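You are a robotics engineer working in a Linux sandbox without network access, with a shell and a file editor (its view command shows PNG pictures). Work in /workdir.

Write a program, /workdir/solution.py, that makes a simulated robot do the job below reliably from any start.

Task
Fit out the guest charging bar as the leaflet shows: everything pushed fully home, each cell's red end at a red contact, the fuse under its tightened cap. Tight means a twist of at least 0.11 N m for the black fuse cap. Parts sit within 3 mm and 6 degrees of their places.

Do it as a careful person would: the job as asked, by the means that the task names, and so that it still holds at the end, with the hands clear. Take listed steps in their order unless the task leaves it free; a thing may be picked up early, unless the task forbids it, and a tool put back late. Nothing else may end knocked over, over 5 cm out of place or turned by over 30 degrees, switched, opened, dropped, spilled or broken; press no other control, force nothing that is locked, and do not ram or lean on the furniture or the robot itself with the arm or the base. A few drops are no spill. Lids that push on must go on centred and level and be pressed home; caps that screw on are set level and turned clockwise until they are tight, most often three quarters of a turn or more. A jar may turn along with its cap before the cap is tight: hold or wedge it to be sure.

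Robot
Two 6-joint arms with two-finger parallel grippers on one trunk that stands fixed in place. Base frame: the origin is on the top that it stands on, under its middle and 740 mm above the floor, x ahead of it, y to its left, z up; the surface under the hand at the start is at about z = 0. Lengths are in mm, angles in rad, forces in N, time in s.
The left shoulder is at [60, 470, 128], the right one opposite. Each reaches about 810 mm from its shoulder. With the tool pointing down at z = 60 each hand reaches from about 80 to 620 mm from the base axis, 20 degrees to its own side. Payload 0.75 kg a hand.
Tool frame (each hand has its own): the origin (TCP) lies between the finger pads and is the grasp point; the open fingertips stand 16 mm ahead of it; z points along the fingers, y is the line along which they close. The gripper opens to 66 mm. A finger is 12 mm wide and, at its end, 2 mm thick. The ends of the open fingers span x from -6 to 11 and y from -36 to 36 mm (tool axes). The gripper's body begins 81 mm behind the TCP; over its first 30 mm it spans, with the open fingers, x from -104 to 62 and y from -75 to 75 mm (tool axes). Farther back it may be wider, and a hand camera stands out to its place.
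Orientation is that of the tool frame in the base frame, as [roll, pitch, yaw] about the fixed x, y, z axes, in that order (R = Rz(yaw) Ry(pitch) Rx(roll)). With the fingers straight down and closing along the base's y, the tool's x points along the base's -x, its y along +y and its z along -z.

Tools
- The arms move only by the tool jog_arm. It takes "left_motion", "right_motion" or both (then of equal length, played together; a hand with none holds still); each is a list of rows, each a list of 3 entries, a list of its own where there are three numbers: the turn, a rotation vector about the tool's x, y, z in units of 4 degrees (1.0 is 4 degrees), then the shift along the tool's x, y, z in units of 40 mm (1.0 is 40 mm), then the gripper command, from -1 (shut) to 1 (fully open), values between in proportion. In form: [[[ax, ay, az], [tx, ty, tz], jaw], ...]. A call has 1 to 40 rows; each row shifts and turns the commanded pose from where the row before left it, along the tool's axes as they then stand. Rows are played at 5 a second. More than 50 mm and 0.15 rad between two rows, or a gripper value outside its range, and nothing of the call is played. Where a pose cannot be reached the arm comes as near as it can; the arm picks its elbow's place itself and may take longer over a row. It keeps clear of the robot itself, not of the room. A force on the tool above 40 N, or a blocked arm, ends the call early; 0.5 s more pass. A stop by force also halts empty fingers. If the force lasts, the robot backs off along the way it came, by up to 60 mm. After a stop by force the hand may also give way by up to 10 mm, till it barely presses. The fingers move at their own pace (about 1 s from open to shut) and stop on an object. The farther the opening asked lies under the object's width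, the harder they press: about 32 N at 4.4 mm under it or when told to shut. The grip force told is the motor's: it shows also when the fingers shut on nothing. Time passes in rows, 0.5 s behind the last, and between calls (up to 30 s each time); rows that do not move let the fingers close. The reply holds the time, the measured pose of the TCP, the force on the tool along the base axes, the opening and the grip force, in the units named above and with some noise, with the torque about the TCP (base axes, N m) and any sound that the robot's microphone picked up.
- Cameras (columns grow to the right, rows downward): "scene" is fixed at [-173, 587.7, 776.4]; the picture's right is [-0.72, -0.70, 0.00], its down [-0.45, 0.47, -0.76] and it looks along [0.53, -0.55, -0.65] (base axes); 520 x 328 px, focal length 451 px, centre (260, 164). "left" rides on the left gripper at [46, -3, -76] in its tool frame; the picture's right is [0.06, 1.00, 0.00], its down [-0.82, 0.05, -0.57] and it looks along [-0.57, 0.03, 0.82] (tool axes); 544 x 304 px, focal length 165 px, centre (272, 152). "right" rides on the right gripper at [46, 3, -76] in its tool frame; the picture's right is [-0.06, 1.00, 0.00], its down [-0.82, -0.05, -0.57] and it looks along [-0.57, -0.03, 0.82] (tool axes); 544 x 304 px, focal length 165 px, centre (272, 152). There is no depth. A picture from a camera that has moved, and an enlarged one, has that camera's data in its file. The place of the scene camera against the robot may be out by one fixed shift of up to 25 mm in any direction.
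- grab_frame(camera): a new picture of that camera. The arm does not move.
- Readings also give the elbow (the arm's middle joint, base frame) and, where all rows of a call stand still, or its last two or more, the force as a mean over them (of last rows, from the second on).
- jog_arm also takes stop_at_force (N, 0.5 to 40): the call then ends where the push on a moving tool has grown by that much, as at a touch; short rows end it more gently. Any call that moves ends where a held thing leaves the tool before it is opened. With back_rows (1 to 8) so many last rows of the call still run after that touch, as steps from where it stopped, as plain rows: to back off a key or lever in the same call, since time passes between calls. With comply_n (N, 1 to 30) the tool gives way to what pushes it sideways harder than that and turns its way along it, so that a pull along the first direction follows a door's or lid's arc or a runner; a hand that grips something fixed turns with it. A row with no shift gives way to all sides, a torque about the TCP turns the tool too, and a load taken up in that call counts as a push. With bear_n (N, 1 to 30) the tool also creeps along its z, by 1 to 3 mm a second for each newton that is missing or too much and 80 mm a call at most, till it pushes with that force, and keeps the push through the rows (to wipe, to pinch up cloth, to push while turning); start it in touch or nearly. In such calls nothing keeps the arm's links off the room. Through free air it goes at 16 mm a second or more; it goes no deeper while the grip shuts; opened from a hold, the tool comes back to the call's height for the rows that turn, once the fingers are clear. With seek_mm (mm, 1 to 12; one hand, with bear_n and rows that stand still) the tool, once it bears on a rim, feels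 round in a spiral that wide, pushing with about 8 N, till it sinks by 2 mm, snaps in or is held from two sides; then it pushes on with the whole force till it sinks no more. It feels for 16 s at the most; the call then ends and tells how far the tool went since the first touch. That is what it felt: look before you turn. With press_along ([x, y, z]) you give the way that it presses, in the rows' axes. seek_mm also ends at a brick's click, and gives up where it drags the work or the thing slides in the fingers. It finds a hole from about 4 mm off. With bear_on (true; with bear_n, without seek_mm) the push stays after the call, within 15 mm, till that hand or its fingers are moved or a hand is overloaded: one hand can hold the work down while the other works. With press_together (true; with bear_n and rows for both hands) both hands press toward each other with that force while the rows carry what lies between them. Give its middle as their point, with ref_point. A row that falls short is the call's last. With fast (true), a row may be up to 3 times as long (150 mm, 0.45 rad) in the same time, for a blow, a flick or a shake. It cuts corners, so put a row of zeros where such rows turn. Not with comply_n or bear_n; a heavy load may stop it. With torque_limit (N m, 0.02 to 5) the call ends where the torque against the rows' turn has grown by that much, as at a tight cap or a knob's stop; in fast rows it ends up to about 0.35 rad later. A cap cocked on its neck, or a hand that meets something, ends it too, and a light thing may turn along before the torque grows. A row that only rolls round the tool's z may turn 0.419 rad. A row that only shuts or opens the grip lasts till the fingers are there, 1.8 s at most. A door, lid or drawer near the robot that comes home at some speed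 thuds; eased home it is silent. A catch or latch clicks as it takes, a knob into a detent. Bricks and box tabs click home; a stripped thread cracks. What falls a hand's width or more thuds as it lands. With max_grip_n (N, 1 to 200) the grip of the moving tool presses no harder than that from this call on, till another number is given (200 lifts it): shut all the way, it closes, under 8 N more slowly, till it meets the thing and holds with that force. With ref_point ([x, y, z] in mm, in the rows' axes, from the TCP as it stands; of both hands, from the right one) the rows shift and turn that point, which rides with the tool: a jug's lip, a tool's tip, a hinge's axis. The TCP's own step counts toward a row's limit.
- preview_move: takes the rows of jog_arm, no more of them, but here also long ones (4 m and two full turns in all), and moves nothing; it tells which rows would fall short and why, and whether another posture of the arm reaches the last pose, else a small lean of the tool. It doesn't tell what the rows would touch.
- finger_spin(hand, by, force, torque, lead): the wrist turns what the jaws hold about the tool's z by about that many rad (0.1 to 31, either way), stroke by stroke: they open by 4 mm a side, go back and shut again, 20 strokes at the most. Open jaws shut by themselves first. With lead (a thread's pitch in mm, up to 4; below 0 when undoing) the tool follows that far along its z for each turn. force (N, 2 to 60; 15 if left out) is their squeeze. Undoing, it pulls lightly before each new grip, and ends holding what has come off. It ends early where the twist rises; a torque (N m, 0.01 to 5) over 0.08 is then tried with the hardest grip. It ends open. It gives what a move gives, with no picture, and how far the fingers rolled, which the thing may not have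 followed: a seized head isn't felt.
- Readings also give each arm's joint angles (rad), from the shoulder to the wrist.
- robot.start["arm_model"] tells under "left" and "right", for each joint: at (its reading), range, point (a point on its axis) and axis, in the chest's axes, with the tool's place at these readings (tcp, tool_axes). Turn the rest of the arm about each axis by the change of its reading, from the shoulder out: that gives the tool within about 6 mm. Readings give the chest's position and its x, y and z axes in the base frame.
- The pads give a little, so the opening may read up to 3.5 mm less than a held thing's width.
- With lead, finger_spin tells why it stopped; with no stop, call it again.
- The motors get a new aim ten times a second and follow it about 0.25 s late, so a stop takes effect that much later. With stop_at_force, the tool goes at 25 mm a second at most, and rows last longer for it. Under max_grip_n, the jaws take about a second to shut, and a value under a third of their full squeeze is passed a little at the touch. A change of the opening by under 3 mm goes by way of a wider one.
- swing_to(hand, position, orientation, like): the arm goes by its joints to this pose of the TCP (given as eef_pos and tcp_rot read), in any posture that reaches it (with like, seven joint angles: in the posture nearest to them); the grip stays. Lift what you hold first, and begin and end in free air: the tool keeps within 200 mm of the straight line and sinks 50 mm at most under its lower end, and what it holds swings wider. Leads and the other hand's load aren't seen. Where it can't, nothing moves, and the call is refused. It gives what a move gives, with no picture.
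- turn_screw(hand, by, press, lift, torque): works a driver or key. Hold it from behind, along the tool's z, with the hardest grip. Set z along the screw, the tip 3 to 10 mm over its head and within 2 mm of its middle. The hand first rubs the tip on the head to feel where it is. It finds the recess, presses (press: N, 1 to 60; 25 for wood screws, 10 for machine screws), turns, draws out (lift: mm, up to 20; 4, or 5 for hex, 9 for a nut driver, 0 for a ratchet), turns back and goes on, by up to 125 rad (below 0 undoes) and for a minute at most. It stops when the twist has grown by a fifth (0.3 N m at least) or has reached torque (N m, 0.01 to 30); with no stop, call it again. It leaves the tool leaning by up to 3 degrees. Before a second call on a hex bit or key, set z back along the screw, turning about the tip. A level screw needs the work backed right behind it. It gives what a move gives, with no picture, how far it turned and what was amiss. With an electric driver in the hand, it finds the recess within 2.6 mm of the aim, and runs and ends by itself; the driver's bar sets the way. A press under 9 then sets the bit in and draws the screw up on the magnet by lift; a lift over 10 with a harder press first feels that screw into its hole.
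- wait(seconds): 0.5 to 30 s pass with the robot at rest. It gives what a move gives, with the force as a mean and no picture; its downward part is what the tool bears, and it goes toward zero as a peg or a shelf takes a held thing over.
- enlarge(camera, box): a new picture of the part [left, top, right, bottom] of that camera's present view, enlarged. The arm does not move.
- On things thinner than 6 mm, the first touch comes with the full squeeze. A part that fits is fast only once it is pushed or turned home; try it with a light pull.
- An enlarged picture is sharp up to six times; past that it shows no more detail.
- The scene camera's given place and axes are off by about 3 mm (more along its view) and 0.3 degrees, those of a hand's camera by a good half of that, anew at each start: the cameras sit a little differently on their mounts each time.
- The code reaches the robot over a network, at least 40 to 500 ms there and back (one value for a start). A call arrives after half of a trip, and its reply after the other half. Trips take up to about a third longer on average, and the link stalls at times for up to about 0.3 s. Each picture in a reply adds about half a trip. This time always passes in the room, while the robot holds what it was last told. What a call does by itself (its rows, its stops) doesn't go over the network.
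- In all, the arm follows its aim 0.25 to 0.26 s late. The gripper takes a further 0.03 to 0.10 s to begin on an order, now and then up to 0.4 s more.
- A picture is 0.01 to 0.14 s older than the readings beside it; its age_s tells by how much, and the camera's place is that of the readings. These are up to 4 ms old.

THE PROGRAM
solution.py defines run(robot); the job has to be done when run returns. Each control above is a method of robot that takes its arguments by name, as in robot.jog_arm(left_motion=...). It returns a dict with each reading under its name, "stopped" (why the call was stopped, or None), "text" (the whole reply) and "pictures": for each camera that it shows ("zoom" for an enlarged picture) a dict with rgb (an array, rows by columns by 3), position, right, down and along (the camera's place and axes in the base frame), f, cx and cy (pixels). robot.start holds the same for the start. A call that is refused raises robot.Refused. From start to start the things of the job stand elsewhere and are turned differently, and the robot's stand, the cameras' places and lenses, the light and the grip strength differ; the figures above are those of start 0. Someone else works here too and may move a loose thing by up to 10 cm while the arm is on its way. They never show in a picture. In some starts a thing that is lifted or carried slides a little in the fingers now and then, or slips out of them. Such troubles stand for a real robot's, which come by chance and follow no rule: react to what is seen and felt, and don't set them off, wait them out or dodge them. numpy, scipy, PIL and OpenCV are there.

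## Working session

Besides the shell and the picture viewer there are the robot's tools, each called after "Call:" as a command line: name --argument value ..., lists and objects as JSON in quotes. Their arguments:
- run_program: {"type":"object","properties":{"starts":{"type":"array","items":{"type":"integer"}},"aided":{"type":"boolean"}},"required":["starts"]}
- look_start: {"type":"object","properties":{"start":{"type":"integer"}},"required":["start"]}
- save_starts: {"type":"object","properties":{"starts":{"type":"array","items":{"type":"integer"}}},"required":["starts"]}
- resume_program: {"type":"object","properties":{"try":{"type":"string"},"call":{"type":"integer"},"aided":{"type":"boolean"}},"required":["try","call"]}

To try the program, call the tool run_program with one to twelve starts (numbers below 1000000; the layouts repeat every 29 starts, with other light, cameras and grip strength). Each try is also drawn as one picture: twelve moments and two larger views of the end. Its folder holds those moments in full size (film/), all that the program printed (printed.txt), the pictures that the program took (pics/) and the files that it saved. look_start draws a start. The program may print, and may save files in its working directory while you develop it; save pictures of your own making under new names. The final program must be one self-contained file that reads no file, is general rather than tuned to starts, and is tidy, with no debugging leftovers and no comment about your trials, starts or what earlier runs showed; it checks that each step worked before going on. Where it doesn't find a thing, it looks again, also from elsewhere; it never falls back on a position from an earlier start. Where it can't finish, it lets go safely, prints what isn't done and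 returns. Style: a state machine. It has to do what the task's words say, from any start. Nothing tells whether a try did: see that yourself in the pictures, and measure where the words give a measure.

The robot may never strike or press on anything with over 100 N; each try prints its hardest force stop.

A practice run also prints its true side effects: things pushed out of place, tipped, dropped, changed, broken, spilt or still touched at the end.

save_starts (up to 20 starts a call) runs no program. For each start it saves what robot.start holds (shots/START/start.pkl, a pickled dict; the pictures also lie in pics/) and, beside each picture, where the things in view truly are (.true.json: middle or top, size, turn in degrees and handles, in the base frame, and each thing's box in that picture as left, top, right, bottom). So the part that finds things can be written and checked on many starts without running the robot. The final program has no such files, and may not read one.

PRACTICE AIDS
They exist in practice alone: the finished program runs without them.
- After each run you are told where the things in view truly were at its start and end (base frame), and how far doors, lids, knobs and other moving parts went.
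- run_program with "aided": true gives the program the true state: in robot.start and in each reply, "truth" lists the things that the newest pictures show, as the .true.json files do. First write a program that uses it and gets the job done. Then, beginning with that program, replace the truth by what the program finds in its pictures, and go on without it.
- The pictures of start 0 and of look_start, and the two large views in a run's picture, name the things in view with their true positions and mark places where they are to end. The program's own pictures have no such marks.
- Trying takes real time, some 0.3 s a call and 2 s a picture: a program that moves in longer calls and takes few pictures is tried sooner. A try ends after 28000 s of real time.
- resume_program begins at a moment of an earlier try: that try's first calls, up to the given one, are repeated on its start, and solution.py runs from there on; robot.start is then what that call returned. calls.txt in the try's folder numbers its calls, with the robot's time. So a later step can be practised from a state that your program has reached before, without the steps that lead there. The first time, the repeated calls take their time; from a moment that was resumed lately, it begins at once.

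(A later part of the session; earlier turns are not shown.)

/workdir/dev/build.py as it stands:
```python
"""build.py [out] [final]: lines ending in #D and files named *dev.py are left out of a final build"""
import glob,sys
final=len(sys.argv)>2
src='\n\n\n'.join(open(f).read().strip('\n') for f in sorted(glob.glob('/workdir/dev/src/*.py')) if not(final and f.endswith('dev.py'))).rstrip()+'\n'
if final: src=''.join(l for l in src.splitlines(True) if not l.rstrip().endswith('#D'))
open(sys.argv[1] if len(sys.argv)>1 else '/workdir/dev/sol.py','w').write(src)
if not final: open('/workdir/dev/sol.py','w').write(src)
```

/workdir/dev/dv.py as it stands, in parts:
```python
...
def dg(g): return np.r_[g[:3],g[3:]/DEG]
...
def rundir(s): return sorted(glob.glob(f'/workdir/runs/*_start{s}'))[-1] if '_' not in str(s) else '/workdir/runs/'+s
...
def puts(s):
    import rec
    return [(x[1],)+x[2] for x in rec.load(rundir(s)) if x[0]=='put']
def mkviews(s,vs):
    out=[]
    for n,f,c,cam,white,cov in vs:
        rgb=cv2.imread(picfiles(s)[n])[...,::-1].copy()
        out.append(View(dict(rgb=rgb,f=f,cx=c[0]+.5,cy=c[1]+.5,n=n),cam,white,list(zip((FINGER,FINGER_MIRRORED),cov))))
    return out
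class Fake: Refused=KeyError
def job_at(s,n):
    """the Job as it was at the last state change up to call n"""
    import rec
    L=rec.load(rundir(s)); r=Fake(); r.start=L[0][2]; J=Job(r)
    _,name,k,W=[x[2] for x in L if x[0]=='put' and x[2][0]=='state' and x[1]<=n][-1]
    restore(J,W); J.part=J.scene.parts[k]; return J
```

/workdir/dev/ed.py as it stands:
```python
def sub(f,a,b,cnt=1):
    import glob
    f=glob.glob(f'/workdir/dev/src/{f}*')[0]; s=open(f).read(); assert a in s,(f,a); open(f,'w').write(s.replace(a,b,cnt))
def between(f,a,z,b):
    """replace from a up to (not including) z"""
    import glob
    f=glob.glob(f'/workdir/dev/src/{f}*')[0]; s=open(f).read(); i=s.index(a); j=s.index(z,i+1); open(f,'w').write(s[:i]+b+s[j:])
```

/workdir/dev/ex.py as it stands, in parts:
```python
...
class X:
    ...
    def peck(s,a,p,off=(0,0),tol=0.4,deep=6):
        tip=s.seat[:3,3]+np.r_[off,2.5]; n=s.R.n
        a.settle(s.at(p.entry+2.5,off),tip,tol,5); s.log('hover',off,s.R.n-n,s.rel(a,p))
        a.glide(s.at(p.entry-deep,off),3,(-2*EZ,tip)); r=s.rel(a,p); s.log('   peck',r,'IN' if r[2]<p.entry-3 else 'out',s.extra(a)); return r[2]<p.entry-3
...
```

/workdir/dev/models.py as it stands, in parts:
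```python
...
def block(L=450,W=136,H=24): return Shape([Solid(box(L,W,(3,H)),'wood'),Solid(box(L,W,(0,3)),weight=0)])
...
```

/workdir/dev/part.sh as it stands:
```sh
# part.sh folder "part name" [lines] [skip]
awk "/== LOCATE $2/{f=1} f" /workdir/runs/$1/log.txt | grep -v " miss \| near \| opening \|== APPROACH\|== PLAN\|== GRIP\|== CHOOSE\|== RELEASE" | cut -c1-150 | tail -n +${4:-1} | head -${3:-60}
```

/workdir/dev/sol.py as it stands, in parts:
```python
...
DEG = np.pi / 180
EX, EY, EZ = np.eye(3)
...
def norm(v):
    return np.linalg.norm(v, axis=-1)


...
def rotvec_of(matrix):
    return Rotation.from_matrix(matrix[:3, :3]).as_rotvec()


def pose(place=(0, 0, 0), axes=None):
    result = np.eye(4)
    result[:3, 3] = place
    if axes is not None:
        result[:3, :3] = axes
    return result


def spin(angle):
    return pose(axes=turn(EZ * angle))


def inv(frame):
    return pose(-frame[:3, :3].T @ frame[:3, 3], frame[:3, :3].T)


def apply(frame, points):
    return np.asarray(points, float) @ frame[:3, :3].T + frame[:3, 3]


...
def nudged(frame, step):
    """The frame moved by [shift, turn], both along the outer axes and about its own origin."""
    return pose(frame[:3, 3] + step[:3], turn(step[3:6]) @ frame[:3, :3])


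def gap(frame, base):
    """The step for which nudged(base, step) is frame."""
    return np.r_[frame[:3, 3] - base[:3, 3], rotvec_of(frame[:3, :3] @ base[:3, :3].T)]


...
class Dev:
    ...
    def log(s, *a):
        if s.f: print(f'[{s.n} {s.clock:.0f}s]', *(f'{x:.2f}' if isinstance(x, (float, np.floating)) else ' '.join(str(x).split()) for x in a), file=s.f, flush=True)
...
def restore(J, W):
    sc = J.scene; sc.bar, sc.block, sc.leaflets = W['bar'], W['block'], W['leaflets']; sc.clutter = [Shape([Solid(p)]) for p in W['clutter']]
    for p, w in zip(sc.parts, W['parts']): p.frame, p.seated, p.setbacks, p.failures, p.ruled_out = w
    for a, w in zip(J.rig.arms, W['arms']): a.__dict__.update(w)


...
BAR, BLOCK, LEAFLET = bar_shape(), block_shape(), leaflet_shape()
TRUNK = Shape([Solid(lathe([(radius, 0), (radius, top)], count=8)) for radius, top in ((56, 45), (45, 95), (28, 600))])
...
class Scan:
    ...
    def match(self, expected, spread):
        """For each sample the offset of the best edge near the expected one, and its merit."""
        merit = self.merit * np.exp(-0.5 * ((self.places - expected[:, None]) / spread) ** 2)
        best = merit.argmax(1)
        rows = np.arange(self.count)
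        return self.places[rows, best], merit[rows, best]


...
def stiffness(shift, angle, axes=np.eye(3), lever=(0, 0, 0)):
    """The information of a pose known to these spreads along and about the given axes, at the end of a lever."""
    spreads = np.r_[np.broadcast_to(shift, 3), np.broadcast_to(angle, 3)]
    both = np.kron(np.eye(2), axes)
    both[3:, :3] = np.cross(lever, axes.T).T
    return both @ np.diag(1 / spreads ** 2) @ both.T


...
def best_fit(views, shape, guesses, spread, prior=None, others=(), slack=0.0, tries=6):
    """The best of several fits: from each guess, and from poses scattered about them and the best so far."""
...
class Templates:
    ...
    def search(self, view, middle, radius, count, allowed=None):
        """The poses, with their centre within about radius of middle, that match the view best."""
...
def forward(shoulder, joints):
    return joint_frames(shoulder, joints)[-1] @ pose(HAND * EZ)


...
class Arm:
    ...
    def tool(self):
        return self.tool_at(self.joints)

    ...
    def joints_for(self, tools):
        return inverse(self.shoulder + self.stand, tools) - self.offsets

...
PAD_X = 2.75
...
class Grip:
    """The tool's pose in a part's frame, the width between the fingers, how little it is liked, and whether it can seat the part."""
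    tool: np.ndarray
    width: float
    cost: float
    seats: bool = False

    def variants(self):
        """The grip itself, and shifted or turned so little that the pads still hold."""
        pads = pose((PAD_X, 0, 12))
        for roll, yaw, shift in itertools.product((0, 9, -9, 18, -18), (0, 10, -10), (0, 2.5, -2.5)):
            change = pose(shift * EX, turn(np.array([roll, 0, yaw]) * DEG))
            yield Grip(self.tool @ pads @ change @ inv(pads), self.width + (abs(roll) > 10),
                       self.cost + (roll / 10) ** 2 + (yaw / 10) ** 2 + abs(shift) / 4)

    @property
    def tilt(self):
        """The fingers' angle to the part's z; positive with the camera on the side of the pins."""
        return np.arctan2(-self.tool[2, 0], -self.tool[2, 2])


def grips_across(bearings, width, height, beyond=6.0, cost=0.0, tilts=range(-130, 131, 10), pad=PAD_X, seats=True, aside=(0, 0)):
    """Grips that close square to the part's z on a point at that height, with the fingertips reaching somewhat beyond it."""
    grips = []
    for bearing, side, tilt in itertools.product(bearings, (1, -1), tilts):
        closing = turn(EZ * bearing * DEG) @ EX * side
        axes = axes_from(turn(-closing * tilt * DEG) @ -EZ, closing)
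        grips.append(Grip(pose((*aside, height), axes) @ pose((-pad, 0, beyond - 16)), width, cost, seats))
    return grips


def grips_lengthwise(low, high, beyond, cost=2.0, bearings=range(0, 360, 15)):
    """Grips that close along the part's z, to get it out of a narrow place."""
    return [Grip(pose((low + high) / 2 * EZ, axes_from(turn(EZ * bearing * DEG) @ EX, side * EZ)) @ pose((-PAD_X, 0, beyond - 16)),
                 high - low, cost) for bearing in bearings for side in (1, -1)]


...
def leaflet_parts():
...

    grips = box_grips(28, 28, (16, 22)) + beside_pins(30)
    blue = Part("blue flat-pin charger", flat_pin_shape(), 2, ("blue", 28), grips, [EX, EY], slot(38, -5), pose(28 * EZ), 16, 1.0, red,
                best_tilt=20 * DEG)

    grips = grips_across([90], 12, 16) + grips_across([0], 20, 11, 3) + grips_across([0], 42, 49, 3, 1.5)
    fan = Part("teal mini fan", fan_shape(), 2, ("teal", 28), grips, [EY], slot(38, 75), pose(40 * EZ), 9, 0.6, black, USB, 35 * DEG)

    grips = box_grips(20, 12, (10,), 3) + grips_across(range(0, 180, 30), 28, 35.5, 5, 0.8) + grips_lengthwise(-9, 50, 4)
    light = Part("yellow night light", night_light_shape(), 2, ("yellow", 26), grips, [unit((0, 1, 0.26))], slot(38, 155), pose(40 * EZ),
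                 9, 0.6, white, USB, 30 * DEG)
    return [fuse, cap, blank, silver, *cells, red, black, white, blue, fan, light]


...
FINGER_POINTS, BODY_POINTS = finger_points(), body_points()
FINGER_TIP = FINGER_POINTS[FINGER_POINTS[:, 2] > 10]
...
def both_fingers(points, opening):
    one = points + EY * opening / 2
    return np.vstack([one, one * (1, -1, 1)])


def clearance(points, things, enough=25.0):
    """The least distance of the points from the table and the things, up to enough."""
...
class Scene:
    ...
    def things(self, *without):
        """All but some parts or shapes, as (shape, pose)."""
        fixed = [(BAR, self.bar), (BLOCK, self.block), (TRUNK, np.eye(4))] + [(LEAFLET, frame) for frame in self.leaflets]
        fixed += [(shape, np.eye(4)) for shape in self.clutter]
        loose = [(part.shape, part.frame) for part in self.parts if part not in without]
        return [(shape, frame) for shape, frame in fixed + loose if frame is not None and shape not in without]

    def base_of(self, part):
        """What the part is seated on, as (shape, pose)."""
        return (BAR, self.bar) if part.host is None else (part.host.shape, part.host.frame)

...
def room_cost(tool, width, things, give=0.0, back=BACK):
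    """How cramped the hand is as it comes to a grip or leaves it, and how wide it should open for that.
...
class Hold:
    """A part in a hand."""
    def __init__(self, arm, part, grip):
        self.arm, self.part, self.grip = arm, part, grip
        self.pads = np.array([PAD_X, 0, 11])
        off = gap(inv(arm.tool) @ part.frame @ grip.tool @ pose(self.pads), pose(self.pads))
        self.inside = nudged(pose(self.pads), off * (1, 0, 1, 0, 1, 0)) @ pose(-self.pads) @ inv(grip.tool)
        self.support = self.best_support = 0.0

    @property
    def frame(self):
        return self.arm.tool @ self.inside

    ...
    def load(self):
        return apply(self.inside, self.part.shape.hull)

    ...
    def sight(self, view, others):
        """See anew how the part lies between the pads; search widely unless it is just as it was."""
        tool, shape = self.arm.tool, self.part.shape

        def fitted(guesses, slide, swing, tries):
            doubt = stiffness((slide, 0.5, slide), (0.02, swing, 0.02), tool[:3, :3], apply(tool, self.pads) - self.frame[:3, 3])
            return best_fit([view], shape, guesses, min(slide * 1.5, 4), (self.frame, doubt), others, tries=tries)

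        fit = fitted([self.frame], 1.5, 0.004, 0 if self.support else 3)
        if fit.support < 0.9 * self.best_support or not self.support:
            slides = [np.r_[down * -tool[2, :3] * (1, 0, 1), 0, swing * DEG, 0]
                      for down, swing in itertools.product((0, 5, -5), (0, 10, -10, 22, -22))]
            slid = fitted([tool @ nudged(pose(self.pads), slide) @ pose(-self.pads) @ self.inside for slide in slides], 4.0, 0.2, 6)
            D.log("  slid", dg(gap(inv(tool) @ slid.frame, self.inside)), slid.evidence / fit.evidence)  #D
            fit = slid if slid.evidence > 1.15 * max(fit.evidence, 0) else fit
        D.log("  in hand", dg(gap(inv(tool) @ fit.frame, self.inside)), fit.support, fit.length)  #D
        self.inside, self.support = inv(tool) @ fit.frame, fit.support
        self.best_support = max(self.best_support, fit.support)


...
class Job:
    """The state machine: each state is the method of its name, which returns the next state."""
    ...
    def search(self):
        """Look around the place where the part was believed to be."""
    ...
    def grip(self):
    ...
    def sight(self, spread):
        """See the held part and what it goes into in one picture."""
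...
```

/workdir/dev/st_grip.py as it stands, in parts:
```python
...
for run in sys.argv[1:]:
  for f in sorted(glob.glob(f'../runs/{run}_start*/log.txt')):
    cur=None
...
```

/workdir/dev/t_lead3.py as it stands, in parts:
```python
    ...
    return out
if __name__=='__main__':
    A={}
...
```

```bash
cd /workdir/dev; python3 - <<'E'
from ed import *
sub('75','''        off = gap(inv(arm.tool) @ part.frame @ grip.tool @ pose(self.pads), pose(self.pads))
        self.inside = nudged(pose(self.pads), off * (1, 0, 1, 0, 1, 0)) @ pose(-self.pads) @ inv(grip.tool)
        self.support = self.best_support = 0.0
''','''        self.inside = self.pinched(inv(arm.tool) @ part.frame)
        self.support = self.best_support = 0.0

    def pinched(self, inside):
        """The nearest pose in the hand in which the part lies flat between the pads."""
        off = gap(inside @ self.grip.tool @ pose(self.pads), pose(self.pads))
        return nudged(pose(self.pads), off * (1, 0, 1, 0, 1, 0)) @ pose(-self.pads) @ inv(self.grip.tool)
''')
sub('75','''        tool, shape = self.arm.tool, self.part.shape

        def fitted(guesses, slide, swing, tries):
            doubt = stiffness((slide, 0.5, slide), (0.02, swing, 0.02), tool[:3, :3], apply(tool, self.pads) - self.frame[:3, 3])
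            return best_fit([view], shape, guesses, min(slide * 1.5, 4), (self.frame, doubt), others, tries=tries)
''','''        tool, shape, rounded = self.arm.tool, self.part.shape, self.grip.rounded
        expected = self.frame if rounded else tool @ self.pinched(self.inside)

        def fitted(guesses, slide, swing, tries):
            twist = max(swing, 0.05) if rounded else 0.02
            doubt = stiffness((slide, 0.5, slide), (twist, swing, twist), tool[:3, :3], apply(tool, self.pads) - expected[:3, 3])
            return best_fit([view], shape, guesses, min(slide * 1.5, 4), (expected, doubt), others, tries=tries)
''')
sub('75','''        if fit.support < 0.9 * self.best_support or not self.support:''','''        if fit.support < 0.9 * self.best_support or not self.support or rounded:''')
sub('75','''            slid = fitted([tool @ nudged(pose(self.pads), slide) @ pose(-self.pads) @ self.inside for slide in slides], 4.0, 0.2, 6)
''','''            guesses = [tool @ nudged(pose(self.pads), slide) @ pose(-self.pads) @ self.inside for slide in slides]
            slid = fitted(guesses + [self.frame @ spin(angle * DEG) for angle in (-24, -12, 12, 24) if rounded], 4.0, 0.2, 6)
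''')
sub('60','''    """The tool's pose in a part's frame, the width between the fingers, how little it is liked, and whether it can seat the part."""
    tool: np.ndarray
    width: float
    cost: float
    seats: bool = False
''','''    """A way to hold a part."""
    tool: np.ndarray        # the tool's pose in the part's frame
    width: float
    cost: float             # how little it is liked
    seats: bool = False     # whether it can seat the part
    rounded: bool = False   # whether the part can twist between the pads
''')
sub('60','''pad=PAD_X, seats=True, aside=(0, 0)):''','''pad=PAD_X, aside=(0, 0),
                 seats=True, rounded=False):''')
sub('60','''width, cost, seats))''','''width, cost, seats, rounded))''')
sub('60','''grips_across(range(0, 180, 30), 28, 35.5, 5, 0.8) + grips_lengthwise(-9, 50, 4)''','''grips_across(range(0, 180, 30), 28, 35.5, 5, 0.8, rounded=True) + grips_lengthwise(-9, 50, 4)''')
E
python3 build.py; grep -n "def job_at" -A10 *.py | head -14
cat > t_hold.py <<'E'
"""t_hold.py [-v] name FOLDERS : replay the in-hand sights"""
from dv import *
import re
def replay(s,name,verbose):
    L=puts(s); h=None; rows=[]; log=open(rundir(s)+'/log.txt').read().split('\n')
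    legs={int(m[1]):m for m in (re.match(r'\[(\d+) .*leg (\w+) w (\S+) tilt (\S+).*True$',l) for l in log) if m}
    pecks={int(m[1]):m[2] for m in (re.match(r'\[(\d+) .*peck.* (IN|out) ',l) for l in log) if m}; cur=None
    for x in L:
        if x[1]=='views' and x[2]=='sight':
            n=max(k for k in legs if k<x[0])
            if n!=cur:
                cur=n; m=legs[n]; J=job_at(s,x[0]); part=J.part; arm=J.rig.arms[m[2]=='right']; h=None; rows.append([])
            if name not in part.name: continue
            v=mkviews(s,x[3])[0]; T=x[4][0][1]; base=x[4][1][1]; tool=v.camera@inv(arm.mount); arm.read=forward(arm.shoulder,arm.joints_for(tool)); old=inv(tool)@T
            if h is None:
                g=min([g for g in part.grips if abs(g.width-float(m[3]))<.1 and abs(g.tilt/DEG-float(m[4]))<.1],key=lambda g:norm(gap(inv(g.tool),old)*np.repeat([1,60],3)))
                h=Hold(arm,part,g); h.inside=h.pinched(old)
            t=time.time(); h.sight(v,J.scene.things(part,part.host,BAR,TRUNK)+[(J.scene.base_of(part)[0],base)])
            end=min(part.shape.low[2],0)*EZ
            def dev(I): return dg(gap(I,h.pinched(I)))[[3,5]].round(1)
            d=apply(inv(old)@h.inside,end)-end; nxt=[k for k in pecks if x[0]<k<x[0]+6]
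            if verbose: print(s,x[0],part.name[:6],m[3],m[4],'old',dev(old),'new',dev(h.inside),'end',d.round(1),'yaw',round(rotvec_of(inv(old)@h.inside)[2]/DEG,1),round(h.support,2),pecks[nxt[0]] if nxt else '',round(time.time()-t,1))
            rows[-1].append((part.name[:6],m[3],m[4],dev(old),dev(h.inside),d.round(1),round(rotvec_of(inv(old)@h.inside)[2]/DEG,1),pecks[nxt[0]] if nxt else ''))
    return [r for r in rows if r]
if __name__=='__main__':
    a=sys.argv[1:]; v=a[0]=='-v'; a=a[v:]
    for s in a[1:]:
        for r in replay(s.split('/')[-1],a[0],v):
            if not v:
                last=([x for x in r if x[-1]=='IN'] or r)[-1]; print(s.split('/')[-1],len(r),*last)
E
python3 t_hold.py -v yellow 027_start227 & python3 t_hold.py -v white 027_start226 > /tmp/o2; wait; cat /tmp/o2
```

```text
dv.py:91:def job_at(s,n):
dv.py-92-    """the Job as it was at the last state change up to call n"""
dv.py-93-    import rec
dv.py-94-    L=rec.load(rundir(s)); r=Fake(); r.start=L[0][2]; J=Job(r)
dv.py-95-    _,name,k,W=[x[2] for x in L if x[0]=='put' and x[2][0]=='state' and x[1]<=n][-1]
dv.py-96-    restore(J,W); J.part=J.scene.parts[k]; return J
027_start227 509 yellow 28 50.00 old [-0.6  0.5] new [-0.7  0.7] end [ 0.2  0.1 -0.1] yaw -0.1 0.38  1.0
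027_start227 511 yellow 28 50.00 old [-0.5  0.6] new [-0.5  1.1] end [ 0.   0.2 -0. ] yaw -0.4 0.39  1.0
027_start227 563 yellow 28 50.00 old [0.2 0.5] new [-11.9  -8.2] end [1.9 1.4 0.1] yaw 14.9 0.64 out 1.0
027_start227 565 yellow 28 50.00 old [0.2 0.7] new [-11.8  -8.1] end [1.7 1.3 0.1] yaw 14.8 0.63 out 1.0
027_start227 569 yellow 28 50.00 old [0.  0.2] new [-12.3  -8.5] end [1.3 1.5 0.2] yaw 15.0 0.66 out 1.0
027_start227 573 yellow 28 50.00 old [-0.4 -0. ] new [-12.4  -8.3] end [0.8 1.5 0.2] yaw 14.5 0.61 out 1.1
027_start227 579 yellow 28 50.00 old [-1.  -0.4] new [-12.9  -8.4] end [1.  1.7 0.2] yaw 14.2 0.59 out 1.0
027_start227 585 yellow 28 50.00 old [-1.6 -1.9] new [-12.1  -7.1] end [-1.   1.8 -0. ] yaw 11.5 0.67 out 1.0
027_start227 589 yellow 28 50.00 old [-2.8 -2.5] new [-12.8  -7.1] end [-1.1  2.   0. ] yaw 10.6 0.63 out 0.9
027_start227 595 yellow 28 50.00 old [-3.7 -3.5] new [-12.4  -6.2] end [-3.6  2.2  0.1] yaw 8.6 0.67 out 0.9
027_start227 601 yellow 28 50.00 old [-3.1 -3.5] new [-13.5  -6.8] end [-4.2  2.6  0.2] yaw 10.2 0.63 out 0.9
027_start227 607 yellow 28 50.00 old [-3.2 -3.4] new [-13.9  -5.6] end [-6.9  2.7  0.7] yaw 10.1 0.68 out 0.9
027_start227 613 yellow 28 50.00 old [-5.2 -3.1] new [-14.5  -5.8] end [-0.4  1.9  0.1] yaw 9.4 0.66 out 1.0
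027_start227 619 yellow 28 50.00 old [-5.1 -3.8] new [-14.5  -6.2] end [-0.4  2.   0. ] yaw 9.3 0.65 out 1.1
027_start227 625 yellow 28 50.00 old [-5. -4.] new [-14.6  -6.2] end [-0.4  2.1  0. ] yaw 9.4 0.64 out 1.1
027_start227 631 yellow 28 50.00 old [-5.4 -3.3] new [-14.7  -5.6] end [-0.5  2.   0.1] yaw 9.2 0.65 out 1.1
027_start227 637 yellow 28 50.00 old [-5.5 -3.4] new [-15.   -5.7] end [-0.6  2.1  0. ] yaw 9.4 0.63 out 1.1
027_start227 664 yellow 20 60.00 old [ 0.2 -0.4] new [ 0.2 -0.4] end [ 0.  -0.1 -0. ] yaw 0.0 0.68 IN 0.7
027_start227 666 yellow 20 60.00 old [ 0.1 -0.5] new [ 0.1 -0.5] end [ 0.  0. -0.] yaw 0.0 0.64 IN 0.0
027_start227 669 yellow 20 60.00 old [ 0.1 -0.6] new [ 0.2 -0.5] end [-0.  0.  0.] yaw -0.1 0.63  0.0
027_start226 377 white  38 70.00 old [-1.2 -0.6] new [-1.2 -0.6] end [ 0. -0. -0.] yaw 0.0 0.54  0.9
027_start226 379 white  38 70.00 old [-2.  -0.7] new [-1.1 -0.3] end [ 0.1 -0.  -0. ] yaw -1.0 0.61 out 0.0
027_start226 385 white  38 70.00 old [-2.4 -1. ] new [-1.2 -0.4] end [ 0. -0. -0.] yaw -1.4 0.54 out 0.9
027_start226 390 white  38 70.00 old [-2.9 -1.2] new [-1.2 -0.2] end [ 0.  -0.   0.1] yaw -1.9 0.53 out 0.9
027_start226 395 white  38 70.00 old [-3.3 -1.3] new [-1.5 -0.5] end [ 0.1  0.  -0. ] yaw -2.0 0.58 out 0.0
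027_start226 400 white  38 70.00 old [-2.8 -2. ] new [-1.2 -0.3] end [-0.2  2.8  1.3] yaw -2.0 0.52 IN 0.9
027_start226 404 white  38 70.00 old [-2.6 -0.9] new [-1.1 -0.2] end [0.  0.4 0.1] yaw -1.7 0.53 out 1.1
027_start226 406 white  38 70.00 old [-3.  -1.2] new [-0.9  0.3] end [-0.1  0.5  0.3] yaw -2.5 0.56 out 0.0
027_start226 410 white  38 70.00 old [-3.2 -1.2] new [-0.8  0.3] end [-0.1  0.4  0.3] yaw -2.8 0.59 out 0.0
027_start226 415 white  38 70.00 old [-3.1 -1.3] new [-0.6  0.2] end [-0.1  0.4  0.3] yaw -2.9 0.55 out 0.0
027_start226 420 white  38 70.00 old [-3.2 -1.2] new [-1.4 -0.3] end [0.  0.5 0. ] yaw -1.9 0.57 out 0.0
027_start226 426 white  38 70.00 old [-3.1 -1.1] new [-1.3 -0.3] end [0.1 0.4 0.1] yaw -2.0 0.55 out 0.9
027_start226 432 white  38 70.00 old [-3.1 -1.1] new [-1.4 -0.4] end [0.1 0.4 0.1] yaw -1.9 0.52 out 0.9
027_start226 436 white  38 70.00 old [-3.3 -1.2] new [-1.5 -0.4] end [0.1 0.3 0.1] yaw -2.0 0.58 out 0.0
027_start226 442 white  38 70.00 old [-3.1 -2.3] new [-0.9 -0.4] end [-0.1  2.8  1.2] yaw -2.6 0.54 out 0.9
027_start226 447 white  38 70.00 old [-3.1 -1.1] new [-0.9  0.1] end [-0.   1.3  0.3] yaw -2.5 0.55 out 1.0
027_start226 474 white  38 -40.00 old [0.2 0.3] new [0.2 0.3] end [ 0.  0. -0.] yaw -0.0 0.52  1.1
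027_start226 476 white  38 -40.00 old [0.4 0.3] new [0.3 0.3] end [ 0. -0. -0.] yaw 0.0 0.56 IN 0.1
```

```bash
cd /workdir/dev; (timeout 560 python3 t_hold.py yellow ../runs/022_* ../runs/023_* ../runs/024_* > /tmp/o1 2>&1 &  timeout 560 python3 t_hold.py yellow ../runs/025_* ../runs/027_* > /tmp/o2 2>&1; wait); cat /tmp/o1 /tmp/o2 | sed 's/_start/_/; s/yellow //; s/\.00//' | tr -s ' '
```

```text
023_26 3 28 20 [-0.6 0.2] [-0.8 -0.1] [ 0. -0. -0.] 0.3 IN
023_27 3 28 20 [ 1.8 -0.5] [ 1.8 -0.4] [-0. 0. 0.] -0.1 IN
023_29 3 28 30 [ 1.5 -0.8] [ 1.8 -0.4] [-0. -0.1 -0. ] -0.4 IN
023_31 3 28 20 [ 0.3 -0.4] [ 0.3 -0.5] [ 0. -0. 0.] 0.0 IN
023_33 4 28 20 [-0.6 0.1] [-0.6 0.1] [-0. 0. -0.] -0.0 IN
023_36 3 20 60 [ 0. -0.3] [ 0.2 -0.2] [ 0. -0.1 -0. ] -0.2 
023_37 9 28 30 [0.9 0.5] [1. 0.5] [26.7 -0.1 9.3] -0.1 
023_37 3 28 60 [-1. 1.2] [-1.1 1.2] [-0. -0. 0.] 0.1 
023_38 3 28 30 [-0.6 -0.6] [-0.8 -0.7] [-0. -0. -0.] 0.2 
023_41 7 28 20 [ 1.2 -1. ] [ 1.3 -1.1] [ 3. 0.1 -0.2] 0.1 IN
023_41 3 12 80 [0.4 0.9] [0.3 0.2] [-0.1 -0.1 -0.1] 0.2 IN
023_42 12 28 20 [-0.4 -0. ] [-0.4 -0.2] [ 0.4 0. -0.1] 0.2 IN
023_42 7 12 80 [ 2.1 -0.2] [-0.3 -0. ] [0.7 0.5 0.5] 2.3 
023_53 9 28 50 [-1.8 -0.5] [-9.1 -5.6] [-2.2 0.3 0.1] 8.9 IN
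024_199 3 28 20 [ 0.3 -0.3] [ 0.2 -0.5] [-0. -0. -0.] 0.2 IN
024_30 3 28 20 [-1.9 0.6] [-1.9 0.6] [-0. 0. 0.] 0.0 IN
024_32 3 28 20 [ 0.9 -1. ] [ 0.8 -1.3] [ 0. -0. 0.1] 0.2 IN
024_34 19 12 80 [ 0.3 -0.1] [ 0.3 -0.1] [ 0. -0. 0.] -0.1 IN
024_34 5 28 50 [-0.1 -2. ] [-0.4 -2.2] [-0. -0.1 0. ] 0.4 IN
024_35 3 28 30 [-2.5 0.4] [-2.8 -0.4] [0.3 0. 0.5] 0.9 IN
024_39 3 28 20 [ 0.7 -0.4] [ 0.6 -0.5] [ 0.1 -0. 0. ] 0.1 IN
024_57 3 28 20 [ 0.6 -0.2] [ 0.6 -0.2] [ 0. -0. 0.] 0.0 IN
024_58 3 28 30 [ 2.1 -0.5] [2.6 0. ] [ 0. 0.1 -0. ] -0.8 IN
024_66 3 28 20 [ 2.3 -0.2] [2.3 0. ] [ 0. -0. 0.] -0.2 IN
024_71 3 28 20 [ 1.1 -1. ] [ 0.8 -1.3] [0. 0.1 0. ] 0.4 IN
024_82 4 28 60 [-0.2 -0.1] [0.2 0.1] [-0. -0.1 0. ] -0.4 IN
024_99 3 28 20 [ 0.5 -0.1] [ 0.4 -0.1] [-0.1 0. 0. ] -0.0 IN
025_60 3 28 20 [-0.4 -0.2] [-0.7 -0.7] [ 0. -0. 0.1] 0.6 IN
025_62 3 28 20 [ 1. -0.] [1. 0.2] [ 0. -0. 0.1] -0.2 IN
025_65 3 20 60 [ 0.4 -0.4] [ 0.2 -0.4] [-0. -1.2 0.1] 0.1 IN
025_67 3 28 30 [0.5 1.3] [0.7 1.6] [-0. -0. -0.] -0.4 IN
025_69 3 28 20 [ 1.9 -1.1] [ 1.6 -1.6] [-0. -0. -0.] 0.6 IN
025_72 2 20 60 [-0.2 0.3] [-0.2 0.3] [-0. -0. -0.] 0.0 IN
025_73 3 28 20 [ 1. -0.9] [ 0.9 -1.3] [ 0. -0. -0.] 0.4 IN
025_74 3 28 20 [0.9 1.9] [1.1 2.5] [-0.1 0. 0. ] -0.7 IN
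025_75 6 28 -60 [ 1.5 -0.1] [ 3. -0.3] [ 0.3 -0.2 -2.4] 1.4 IN
025_76 3 28 50 [-2.6 3.1] [-2.3 3.3] [-0. 0. -0.] -0.3 IN
025_77 3 28 20 [-1.8 0.2] [-1.8 -0. ] [ 0. 0. -0.] 0.2 IN
025_78 3 28 20 [ 0.4 -0.1] [0.5 0.1] [-0. -0. -0.] -0.2 IN
027_213 3 28 20 [ 0.8 -0. ] [0.8 0.1] [ 0. -0. 0.1] -0.1 IN
027_215 3 28 20 [-0.5 0.3] [-0.5 0.4] [-0. 0. 0.] -0.1 IN
027_216 4 28 20 [ 1.3 -0.4] [ 0.4 -2. ] [-0. 0.2 0. ] 1.8 IN
027_226 3 28 40 [ 0.6 -1.3] [ 0.3 -1.5] [-0. 0. 0.] 0.3 IN
027_227 2 28 50 [-0.5 0.6] [-0.5 1.1] [ 0. 0.2 -0. ] -0.4 
027_227 15 28 50 [-5.5 -3.4] [-15. -5.7] [-0.6 2.1 0. ] 9.4 out
027_227 3 20 60 [ 0.1 -0.5] [ 0.1 -0.5] [ 0. 0. -0.] 0.0 IN
027_228 3 28 20 [0.6 0.7] [0.7 0.9] [-0. 0. 0.] -0.2 IN
027_231 3 28 20 [ 1.7 -0.5] [ 1.8 -0.1] [ 0.1 -0. 0. ] -0.4 IN
027_232 3 28 30 [-2.8 2.2] [-2.8 2.1] [ 0. 0. -0.] 0.0 IN
027_237 4 12 80 [ 0.8 -0.4] [ 0.5 -0.4] [-0. -0. -0.] 0.3 IN
027_239 3 20 60 [ 0.1 -0.2] [ 0.1 -0.1] [ 0. 0. -0.] -0.1 IN
027_254 3 28 20 [-0.4 1.2] [-0.1 1.6] [-0. -0.1 -0. ] -0.5 IN
027_255 2 28 40 [-1.4 0.4] [-1.6 0.2] [-0. 0. 0.] 0.3 IN
```

```bash
cd /workdir/dev; (timeout 570 python3 t_hold.py "" ../runs/025_* > /tmp/o1 2>&1 &  timeout 570 python3 t_hold.py "" ../runs/027_* > /tmp/o2 2>&1; wait); cat /tmp/o1 /tmp/o2 | python3 -c "
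import sys,re,numpy as np
n=0
for l in sys.stdin:
    m=re.search(r'\[([^\]]*)\] (\S+) (IN|out)?\$',l.rstrip('\n'))
    if not m: print('??',l[:100].strip()); continue
    n+=1; d=np.array(m[1].split(),float)
    if 'yellow' not in l and (np.abs(d).max()>0.45 or abs(float(m[2]))>0.9 and not any(k in l for k in('fuse','purple'))): print(' '.join(l.split()))
print(n)"
```

```text
025_start60 3 fuse 6.30 -0.00 [0.6 0.1] [0.6 0.2] [0.1 0.1 0.8] -0.1 IN
025_start62 3 fuse 6.30 -0.00 [-0.6 -0.3] [-0.3 -0.1] [-0. -1. -1.] -0.2 IN
025_start65 2 fuse 6.30 -0.00 [-0.1 -0. ] [-0.1 -0. ] [-0.3 0.4 2.2] 0.0 IN
025_start67 2 black 38 -40.00 [1.1 0.9] [-0.5 -0.4] [-1.9 -0.2 -0.1] 0.0 IN
025_start74 2 fuse 6.30 -0.00 [ 0.3 -0.1] [ 0.5 -0. ] [-0.1 0.2 0.7] -0.0 IN
025_start74 5 blue f 28 50.00 [-1. -0.4] [ 0.2 -0.1] [ 0. -0.4 -0. ] -1.0 IN
025_start75 5 fuse 6.30 -0.00 [0.3 0. ] [-0. -0.1] [ 0.9 0.2 -0.6] -0.0 IN
025_start75 7 fuse c 24 -0.00 [ 1.5 -0. ] [1.4 0.2] [-0. 0.7 2.8] -0.2 IN
025_start78 4 fuse 6.30 -0.00 [ 0.4 -0.1] [0.2 0.3] [ 0.7 6.8 -5.2] -0.5 IN
027_start215 2 black 38 -40.00 [1.2 1.1] [1. 0.5] [-0.5 -0.2 -0. ] 0.3 IN
027_start226 16 white 38 70.00 [-2.8 -2. ] [-1.2 -0.3] [-0.2 2.8 1.3] -2.0 IN
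027_start227 3 teal m 12 20.00 [-0.5 1.2] [-0.3 0.8] [1.2 0.2 2.4] 0.4 IN
027_start237 3 fuse 6.30 -0.00 [0.7 0.1] [ 0.1 -0.1] [-0.1 -0.1 -0.5] 0.0 IN
027_start239 5 fuse c 24 -0.00 [-0.2 -0.1] [-0.5 0.1] [-0. -0.1 -0.6] -0.2 IN
027_start254 4 fuse 6.30 -0.00 [ 0.1 -0. ] [-0.1 -0.2] [-0. 0.1 1.2] 0.1 IN
027_start255 4 fuse 6.30 -0.00 [ 0.1 -0.3] [ 0.2 -0. ] [-0.1 -0.2 -1.2] -0.2 IN
291
```

```bash
cd /workdir/dev; python3 t_hold.py -v fuse 025_start78 025_start65 025_start75| grep -v "fuse c" ; python3 t_hold.py -v black 025_start67;  bash part.sh 025_start78 "fuse cpu" 32 | grep -E "slid|in hand|peck" ; bash part.sh 025_start67 "black" 22 | grep -E "slid|in hand|peck"; bash part.sh 025_start65 "fuse cpu" 22 | grep -E "slid|in hand|peck"
```

```text
025_start78 62 fuse 6.30 -0.00 old [ 0.2 -0.1] new [0.4 0.7] end [ 1.   5.4 -0.5] yaw -0.7 0.61 out 0.7
025_start78 64 fuse 6.30 -0.00 old [0.5 0. ] new [0.2 0.2] end [1.1 5.1 0.2] yaw -0.3 0.7 out 0.7
025_start78 68 fuse 6.30 -0.00 old [0.7 0.2] new [-0.5 -0.5] end [ 0.3  3.8 -1.4] yaw 0.0 0.64 out 0.0
025_start78 74 fuse 6.30 -0.00 old [ 0.4 -0.1] new [0.2 0.3] end [ 0.7  6.8 -5.2] yaw -0.5 0.52 IN 0.6
025_start65 59 fuse 6.30 -0.00 old [-0.1  0. ] new [-0.2  0. ] end [ 0.8 -0.9  3.1] yaw -0.0 0.6 IN 0.7
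025_start65 61 fuse 6.30 -0.00 old [-0.1 -0. ] new [-0.1 -0. ] end [-0.3  0.4  2.2] yaw 0.0 0.51 IN 0.7
025_start75 59 fuse 6.30 -0.00 old [ 0.3 -0. ] new [ 0.3 -0. ] end [ 0.1 -0.  -0.1] yaw 0.0 0.5  0.7
025_start75 61 fuse 6.30 -0.00 old [-0.1 -0. ] new [-0.1 -0. ] end [-0.  0.  0.] yaw -0.0 0.55 out 0.7
025_start75 67 fuse 6.30 -0.00 old [-0.4 -0.2] new [-0.3 -0.3] end [ 0.  0. -0.] yaw 0.1 0.87 out 0.7
025_start75 73 fuse 6.30 -0.00 old [ 0.1 -0. ] new [0.2 0.1] end [ 0.  -0.1 -0.6] yaw -0.0 0.9 out 0.7
025_start75 78 fuse 6.30 -0.00 old [0.3 0. ] new [-0.  -0.1] end [ 0.9  0.2 -0.6] yaw -0.0 0.92 IN 0.6
025_start67 321 black  38 -40.00 old [1.1 1. ] new [1.  0.6] end [-0.3 -0.2  0. ] yaw 0.2 0.74 IN 1.2
025_start67 323 black  38 -40.00 old [1.1 0.9] new [-0.5 -0.4] end [-1.9 -0.2 -0.1] yaw 0.0 0.74 IN 0.1
[62 126s] slid [ -6.8 -0.4 1.8 0.2 -17.1 -0.1] 2.83
[62 126s] in hand [ -6.8 -0.4 1.8 0.2 -17.1 -0.1] 0.59 11.29
[64 130s] in hand [-0. -0. -0. 0.3 0. 0.1] 0.55 11.62
[66 134s] peck [0. 0.] [ 0.4 -0.37 20.97] [ 0.69 1.69 16.95] out [-1.5, -1.6, 14.0]
[68 135s] slid [-1.1 -0.1 -1. 0.2 -8.9 0. ] 1.29
[68 135s] in hand [-1.1 -0.1 -1. 0.2 -8.9 0. ] 0.57 15.34
[71 141s] peck [-0.22 0.22] [-0.55 0.58 20.42] [-0.51 0.79 16.48] out [-3.4, -4.2, 14.6]
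[72 143s] peck [-0.22 0.22] [-0.55 0.58 20.42] [-0.62 1.38 16.41] out [-0.9, -7.6, 21.7]
[74 144s] slid [ 4.8 -0.3 -2.4 -0.3 6.7 -0.2] 1.24
[74 144s] in hand [ 4.8 -0.3 -2.4 -0.3 6.7 -0.2] 0.40 18.56
[78 151s] peck [-0.22 -0.88] [-0.96 0.64 20.97] [-1.53 1.72 13.23] IN [-0.5, 4.1, 8.4]
[300 617s] slid [ 0.3 0.2 -0.3 -0.6 -0.8 -0.5] 1.02
[300 617s] in hand [ 0.4 0.3 -0.2 -0.6 -0.3 -0.6] 0.69 232.20
[321 663s] slid [ 0.4 0.3 0.3 -0.5 1. -0.3] 1.06
[321 663s] in hand [ 0.3 -0.8 0.2 1.1 0.5 1. ] 0.72 186.07
[323 666s] in hand [ 0. -0. 0. 0. 0.1 -0.1] 0.73 187.62
[326 671s] peck [0. 0.] [ 0.27 -0.09 20.23] [ 0.75 0.54 14.02] IN [2.3, -2.0, 6.1]
[59 128s] slid [ 1.3 -0. -0.6 -0.1 4.4 0. ] 1.18
[59 128s] in hand [ 1.3 -0. -0.6 -0.1 4.4 0. ] 0.48 30.16
[61 131s] in hand [-0.1 -0. 0.2 0. 0. -0. ] 0.46 32.33
[63 135s] peck [0. 0.] [-0.34 -0.26 20.19] [ 0.03 -0.61 10.43] IN [0.3, 0.5, 6.2]
```

```bash
cd /workdir/dev; cat > t_met.py <<'E'
"""room that the planner expected for each grip, against whether the fingers met something"""
from dv import *
import re
for d in sys.argv[1:]:
    s=d.split('/')[-1]; log=open(d+'/log.txt').read().split('\n'); L=puts(s); import rec; st=rec.load(d)[0][2]
    for i,l in enumerate(log):
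        m=re.match(r'\[(\d+) .*leg (\w+) w (\S+) tilt (\S+) tool \[(.*?)\]',l)
        if not m: continue
        n=int(m[1]); nxt=next((x for x in log[i+1:] if 'SETBACK' in x or '== CARRY' in x or '== PRESS' in x),'')
        r=Fake(); r.start=st; J=Job(r); x=[x for x in L if x[1]=='state' and x[0]<=n][-1]; restore(J,x[4]); p=J.scene.parts[x[3]]
        v=np.array(m[5].split(),float); T=pose(v[:3],Rotation.from_euler('xyz',v[3:]*DEG).as_matrix()); th=J.scene.things(p,TRUNK)
        c,op=room_cost(T,float(m[3]),th,4.0)
        if c>1.3 or 'met' in nxt:
            P=apply(T,np.vstack([both_fingers(FINGER_POINTS,op)]+[both_fingers(FINGER_TIP,op)-k*EZ for k in range(1,40)]))
            names={BAR:'bar',BLOCK:'block',**{q.shape:q.name[:5] for q in J.scene.parts}}
            w=sorted((round(clearance(P+[0,0,0],[t],30) if clearance(P,[t],30)<P[:,2].min() else 99,1),names.get(t[0],'clut')) for t in th)[:2]
            print(s[:3],s[9:],n,p.name[:6],m[3],round(float(m[4])),'cost %.1f op %.0f'%(c,op),w,'MET' if 'met' in nxt else 'close' if 'close' in nxt else '', J.scene.block[:2,3].round(1) if 'met' in nxt else '')
E
(python3 t_met.py ../runs/023_* ../runs/024_* > /tmp/o1 & python3 t_met.py ../runs/025_* ../runs/027_* > /tmp/o2; wait); cat /tmp/o1 /tmp/o2 | tr -d "(),'" | sort -k8 -n
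```

```text
023 36 408 teal m 12 20 cost 0.0 op 28 [6.9 block 30 bar] MET [431.9 -87.7]
024 39 76 fuse c 24 0 cost 1.4 op 40 [99 bar 99 black]  
027 227 376 teal m 12 20 cost 0.0 op 28 [8.4 block 19.6 yello] MET [379.2 -38.9]
023 42 456 white  38 90 cost 0.5 op 54 [99 bar 99 black] MET [432.4 -85.4]
023 41 169 green  26 -50 cost 0.9 op 42 [1.7 bar 12.5 block] MET [382.5 -35.4]
027 226 608 yellow 59 48 cost 1.4 op 66 [99 bar 99 black]  
027 255 149 green  26 -50 cost 1.4 op 42 [1.0 bar 10.4 yello]  
023 41 582 yellow 12 80 cost 1.5 op 18 [99 bar 99 black]  
024 99 267 purple 14.40 90 cost 1.5 op 24 [99 bar 99 black]  
023 36 458 yellow 59.00 48 cost 1.6 op 66 [1.7 block 99 bar]  
023 41 183 green  26 60 cost 1.6 op 42 [0.9 bar 13.8 block]  
025 60 181 silver 50 0 cost 1.6 op 56 [99 bar 99 black]  
025 65 434 yellow 59 48 cost 1.6 op 66 [1.7 block 99 bar] close 
027 239 444 yellow 59 48 cost 1.6 op 66 [1.7 block 99 bar]  
023 27 330 black  38 -80 cost 1.7 op 44 [1.7 block 99 bar]  
023 31 176 silver 50 0 cost 1.7 op 56 [99 bar 99 black]  
025 65 450 yellow 60 29 cost 1.7 op 66 [3.0 block 99 bar] close 
025 65 465 yellow 60 -29 cost 1.7 op 66 [3.4 block 99 bar] close 
027 237 463 yellow 28 -60 cost 1.9 op 34 [1.5 bar 1.5 block] MET [444.3  38.8]
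023 28 160 green  26 -60 cost 2.0 op 32 [1.3 bar 10.4 block]  
024 99 152 green  26 -50 cost 2.0 op 42 [0.4 bar 15.1 block]  
023 31 226 purple 50.15 -180 cost 2.2 op 66 [0.2 block 0.9 clut]  
025 65 481 yellow 59 48 cost 2.4 op 66 [0.6 block 99 bar] close 
025 75 355 white  38 -110 cost 2.4 op 44 [0.9 block 99 bar] MET [433.7  12.9]
023 31 212 purple 50.15 -180 cost 2.5 op 66 [1.5 block 3.2 clut] MET [377.3 -42.2]
027 231 159 green  26 -80 cost 2.5 op 32 [0.8 bar 6.6 block]  
027 237 437 yellow 28 60 cost 2.5 op 34 [0.8 block 1.7 bar] MET [444.3  38.8]
024 57 141 green  26 -70 cost 2.8 op 32 [0.4 bar 10.8 block]  
027 237 450 yellow 28 60 cost 2.9 op 34 [0.3 block 0.9 bar] MET [444.3  38.8]
025 60 240 purple 50.50 -180 cost 3.3 op 66 [0.2 block 99 bar]  
027 231 145 green  26 -50 cost 3.6 op 32 [-0.3 bar 99 black] MET [422.3 -89.1]
025 75 370 white  38 110 cost 3.7 op 44 [0.3 block 99 bar]  
023 28 208 silver 50 30 cost 3.8 op 56 [-0.5 bar 3.3 block] MET [422.7 -88.8]
025 65 497 yellow 59 -48 cost 4.1 op 66 [0.4 block 99 bar]  
023 28 264 silver 51 0 cost 5.6 op 57 [-1.8 bar 5.9 block] MET [422.7 -88.8]
023 28 222 silver 50 0 cost 5.9 op 56 [-2.1 bar 7.4 block] MET [422.7 -88.8]
023 28 249 silver 51 31 cost 5.9 op 57 [-2.0 bar 3.7 block] MET [422.7 -88.8]
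023 28 276 silver 51 0 cost 6.3 op 57 [-2.3 bar 5.1 block] MET [422.7 -88.8]
023 28 288 silver 51 -41 cost 6.5 op 57 [-2.1 bar 5.1 block] MET [422.7 -88.8]
023 28 235 silver 50 -20 cost 7.8 op 56 [-3.1 bar 6.1 block] MET [422.7 -88.8]
```

```bash
cd /workdir/dev; awk '/== LOCATE teal/{f=1} /== LOCATE yellow/{f=0} f' ../runs/027_start227/log.txt | grep -v -E "== |base " | cut -c1-150 | head -70; awk '/== LOCATE teal/{f=1} /== LOCATE yellow/{f=0} f' ../runs/023_start36/log.txt | grep -E "miss|STOP|near|loca" | head -8 | cut -c1-150
```

```text
[376 761s] located [419.7 34.9 22.8 -0.1 0. 89.4] [0.66 0.66 0.66] 1.00 moved [ 1.8 -1.1 0.1 0.1 -0.1 -0.6]
[376 761s] leg right w 12 tilt 20.00 tool [ 419.7 34. 49.1 -179.9 20. -90.6] goal [231.6 57.6 80. 0. 0. 89.9] True
[379 772s] near [-1.3 2.4 0.3 -0. -0.4 0.2] 0.67 0.72 136.18 0.99
[381 774s] near [ 0.3 0. 0.3 -0.1 0.1 0. ] 0.70 0.82 137.28 0.99
[384 779s] miss 18 [-1.47 -0.58 -1.76] [1.1, 1.2, -4.1]
[387 783s] miss 0 [-0.97 -1.69 -3.36] [11.4, 14.8, -0.1]
[387 783s] SETBACK the fingers met something
[392 791s] located [418. 38.3 21.8 -0.1 0. 89.6] [0.65 0.65 0.65] 1.00 moved [-0.7 1.1 -1.5 0.1 0.3 0. ]
[392 791s] leg left w 12 tilt 20.00 tool [417.9 39.2 48.1 179.9 20. 89.6] goal [231.6 57.6 80. 0. 0. 89.9] True
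[396 808s] near [-0.9 -1.8 0.1 -0.1 0. 0.4] 0.61 0.56 164.05 0.85
[398 810s] near [-0.1 -0.8 -0.6 -0.2 0.2 0.1] 0.56 0.43 168.48 0.73
[400 814s] miss 18 [-1.05 -0.68 -0.33] [-2.1, 1.5, -5.3]
[402 817s] miss 0 [ 0.28 -0.07 1.64] [-7.4, 6.1, 0.8]
[403 819s] opening 11.50 of 12 miss [-0.54 -0.48 1.27] 8.30
[404 820s] opening 11.20 of 12 miss [-0.54 -0.38 1.17] 23.30
[407 825s] slid [-2. 0.1 1.2 -0.1 0.2 0.7] 1.04
[407 825s] in hand [-1.9 0.1 1. -0.2 0. 0.6] 0.61 132.83
[407 825s] offset [-1.95 -2.8 26.54] [ 1.2 -0.1 -0.8]
[407 825s] room 5.81 leeway 0.57 support 0.61
[409 828s] slid [-0.3 0.3 2.8 -0.4 2.2 0.6] 1.16
[409 828s] in hand [-0.3 0.3 2.8 -0.4 2.2 0.6] 0.53 144.41
[409 828s] offset [-0.72 -1.98 12.52] [ 2.2 -0.8 -0.7]
[412 834s] peck [0. 0.] [ 0.1 -0.36 10.9 ] [ 0.27 -1.29 6.71] IN [0.9, -2.7, 12.0]
[413 834s] slid [ 0. 0.1 -0.1 -0.1 -0.1 -0.2] 1.04
[413 834s] in hand [ 0. -0. -0. -0. -0. -0.] 0.54 121.24
[413 834s] offset [-1.2 0.19 6.74] [-0.5 0.2 0.5]
[414 837s] press 8 [ 1.04 -0.01 4.47] [-0.5 0.1 0.8] [4.8, -9.5, 10.3]
[415 838s] press 13 [0.32 0.42 2.58] [-0.7 0.2 1.1] [7.5, -11.3, 15.1]
[416 840s] press 18 [ 0.24 1.33 -0.26] [-0.2 0.4 1.4] [6.3, -10.0, 14.1]
[417 841s] HEARD snap
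[417 841s] eased [ 0.48 1.64 -0.77] [-0.7, 0.0, 4.8]
[420 845s] check teal mini fan [-0.4 2. 1.5 -1.3 0.4 0.4] 0.74 165.45 0.96 of 2.00
[422 849s] check teal mini fan [ 0.6 2.6 1.7 -2.2 0.1 0.7] 0.70 248.01 0.76 of 2.00
[425 860s] check teal mini fan [ 1.6 2.1 1.8 -2.5 0.7 1.2] 0.75 253.09 0.53 of 2.00
[425 860s] SETBACK it is not home
[429 866s] located [234.6 59.9 80.3 0. 3. 91.5] [0.63 0.63 0.63] 1.00 moved [ 1.8 1.6 -1.6 -0.4 -0.7 0.4]
[429 866s] leg right w 12 tilt 20.00 tool [234.6 60.5 106.6 180. 17. -88.5] goal [231.6 57.6 80. 0. 0. 89.9] True
[433 884s] near [-2.4 0.6 -0. 0.2 -0.4 0.1] 0.66 0.83 138.17 1.00
[435 887s] near [ 0.1 0.2 0. 0. -0.1 -0. ] 0.69 0.83 139.07 0.99
[437 890s] miss 18 [-0.04 0.88 -0.4 ] [-6.0, -14.2, -3.0]
[439 893s] miss 0 [-0.78 -0.15 -0.12] [-2.5, -9.3, -1.5]
[440 896s] opening 11.50 of 12 miss [-0.17 -0.25 -0.11] 8.70
[441 897s] opening 11.20 of 12 miss [-0.17 -0.35 -0.11] 23.20
[442 899s] straightened [0.29 1.01 0.1 ] [ 0.2 -0.2 0. ] [5.8, 19.6, 1.4]
[443 900s] press 13 [-0.15 -1.22 -0.3 ] [ 0.3 -0.3 0.1] [7.6, 22.7, 7.9]
[444 902s] press 14 [ 0.05 -1.06 -0.7 ] [ 0.2 -0.3 -0.1] [1.7, 2.8, 16.2]
[445 903s] eased [ 0.12 -0.79 -0.7 ] [0.0, -4.1, 7.5]
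[448 908s] check teal mini fan [-0.3 -1.3 0.4 0.6 -0.5 0.1] 0.81 135.50 1.00 of 2.00
[408 734s] located [472.5 -13.4 22.7 -0.1 0. 90. ] [0.64 0.64 0.64] 1.00 moved [ 2.7 -0.4 -1.4 -0. -0. -1.7]
[411 743s] near [-1.5 1.7 -0.3 -0.2 -0.3 0.1] 0.67 0.81 134.26 0.97
[413 745s] near [ 0.1 -0.4 0.7 -0.2 0. 0.1] 0.70 0.85 137.28 1.00
[416 749s] miss 18 [-0.61 -0.76 -2.29] [6.4, 5.9, -1.4]
[419 753s] miss 0 [0.51 0.78 3.49] [10.8, 9.8, -2.3]
[424 760s] located [470.1 -10.2 23.4 0.1 -0. -89.6] [0.56 0.55 0.55] 1.00 moved [-1. 1.8 0.3 0.4 0.2 0.2]
[428 774s] near [ 0.1 -3. 0.8 -0.5 -0.4 0. ] 0.56 0.53 148.57 0.75
[430 776s] near [ 0.2 -0. -0.2 0.2 0.1 -0.1] 0.54 0.49 148.87 0.66
```

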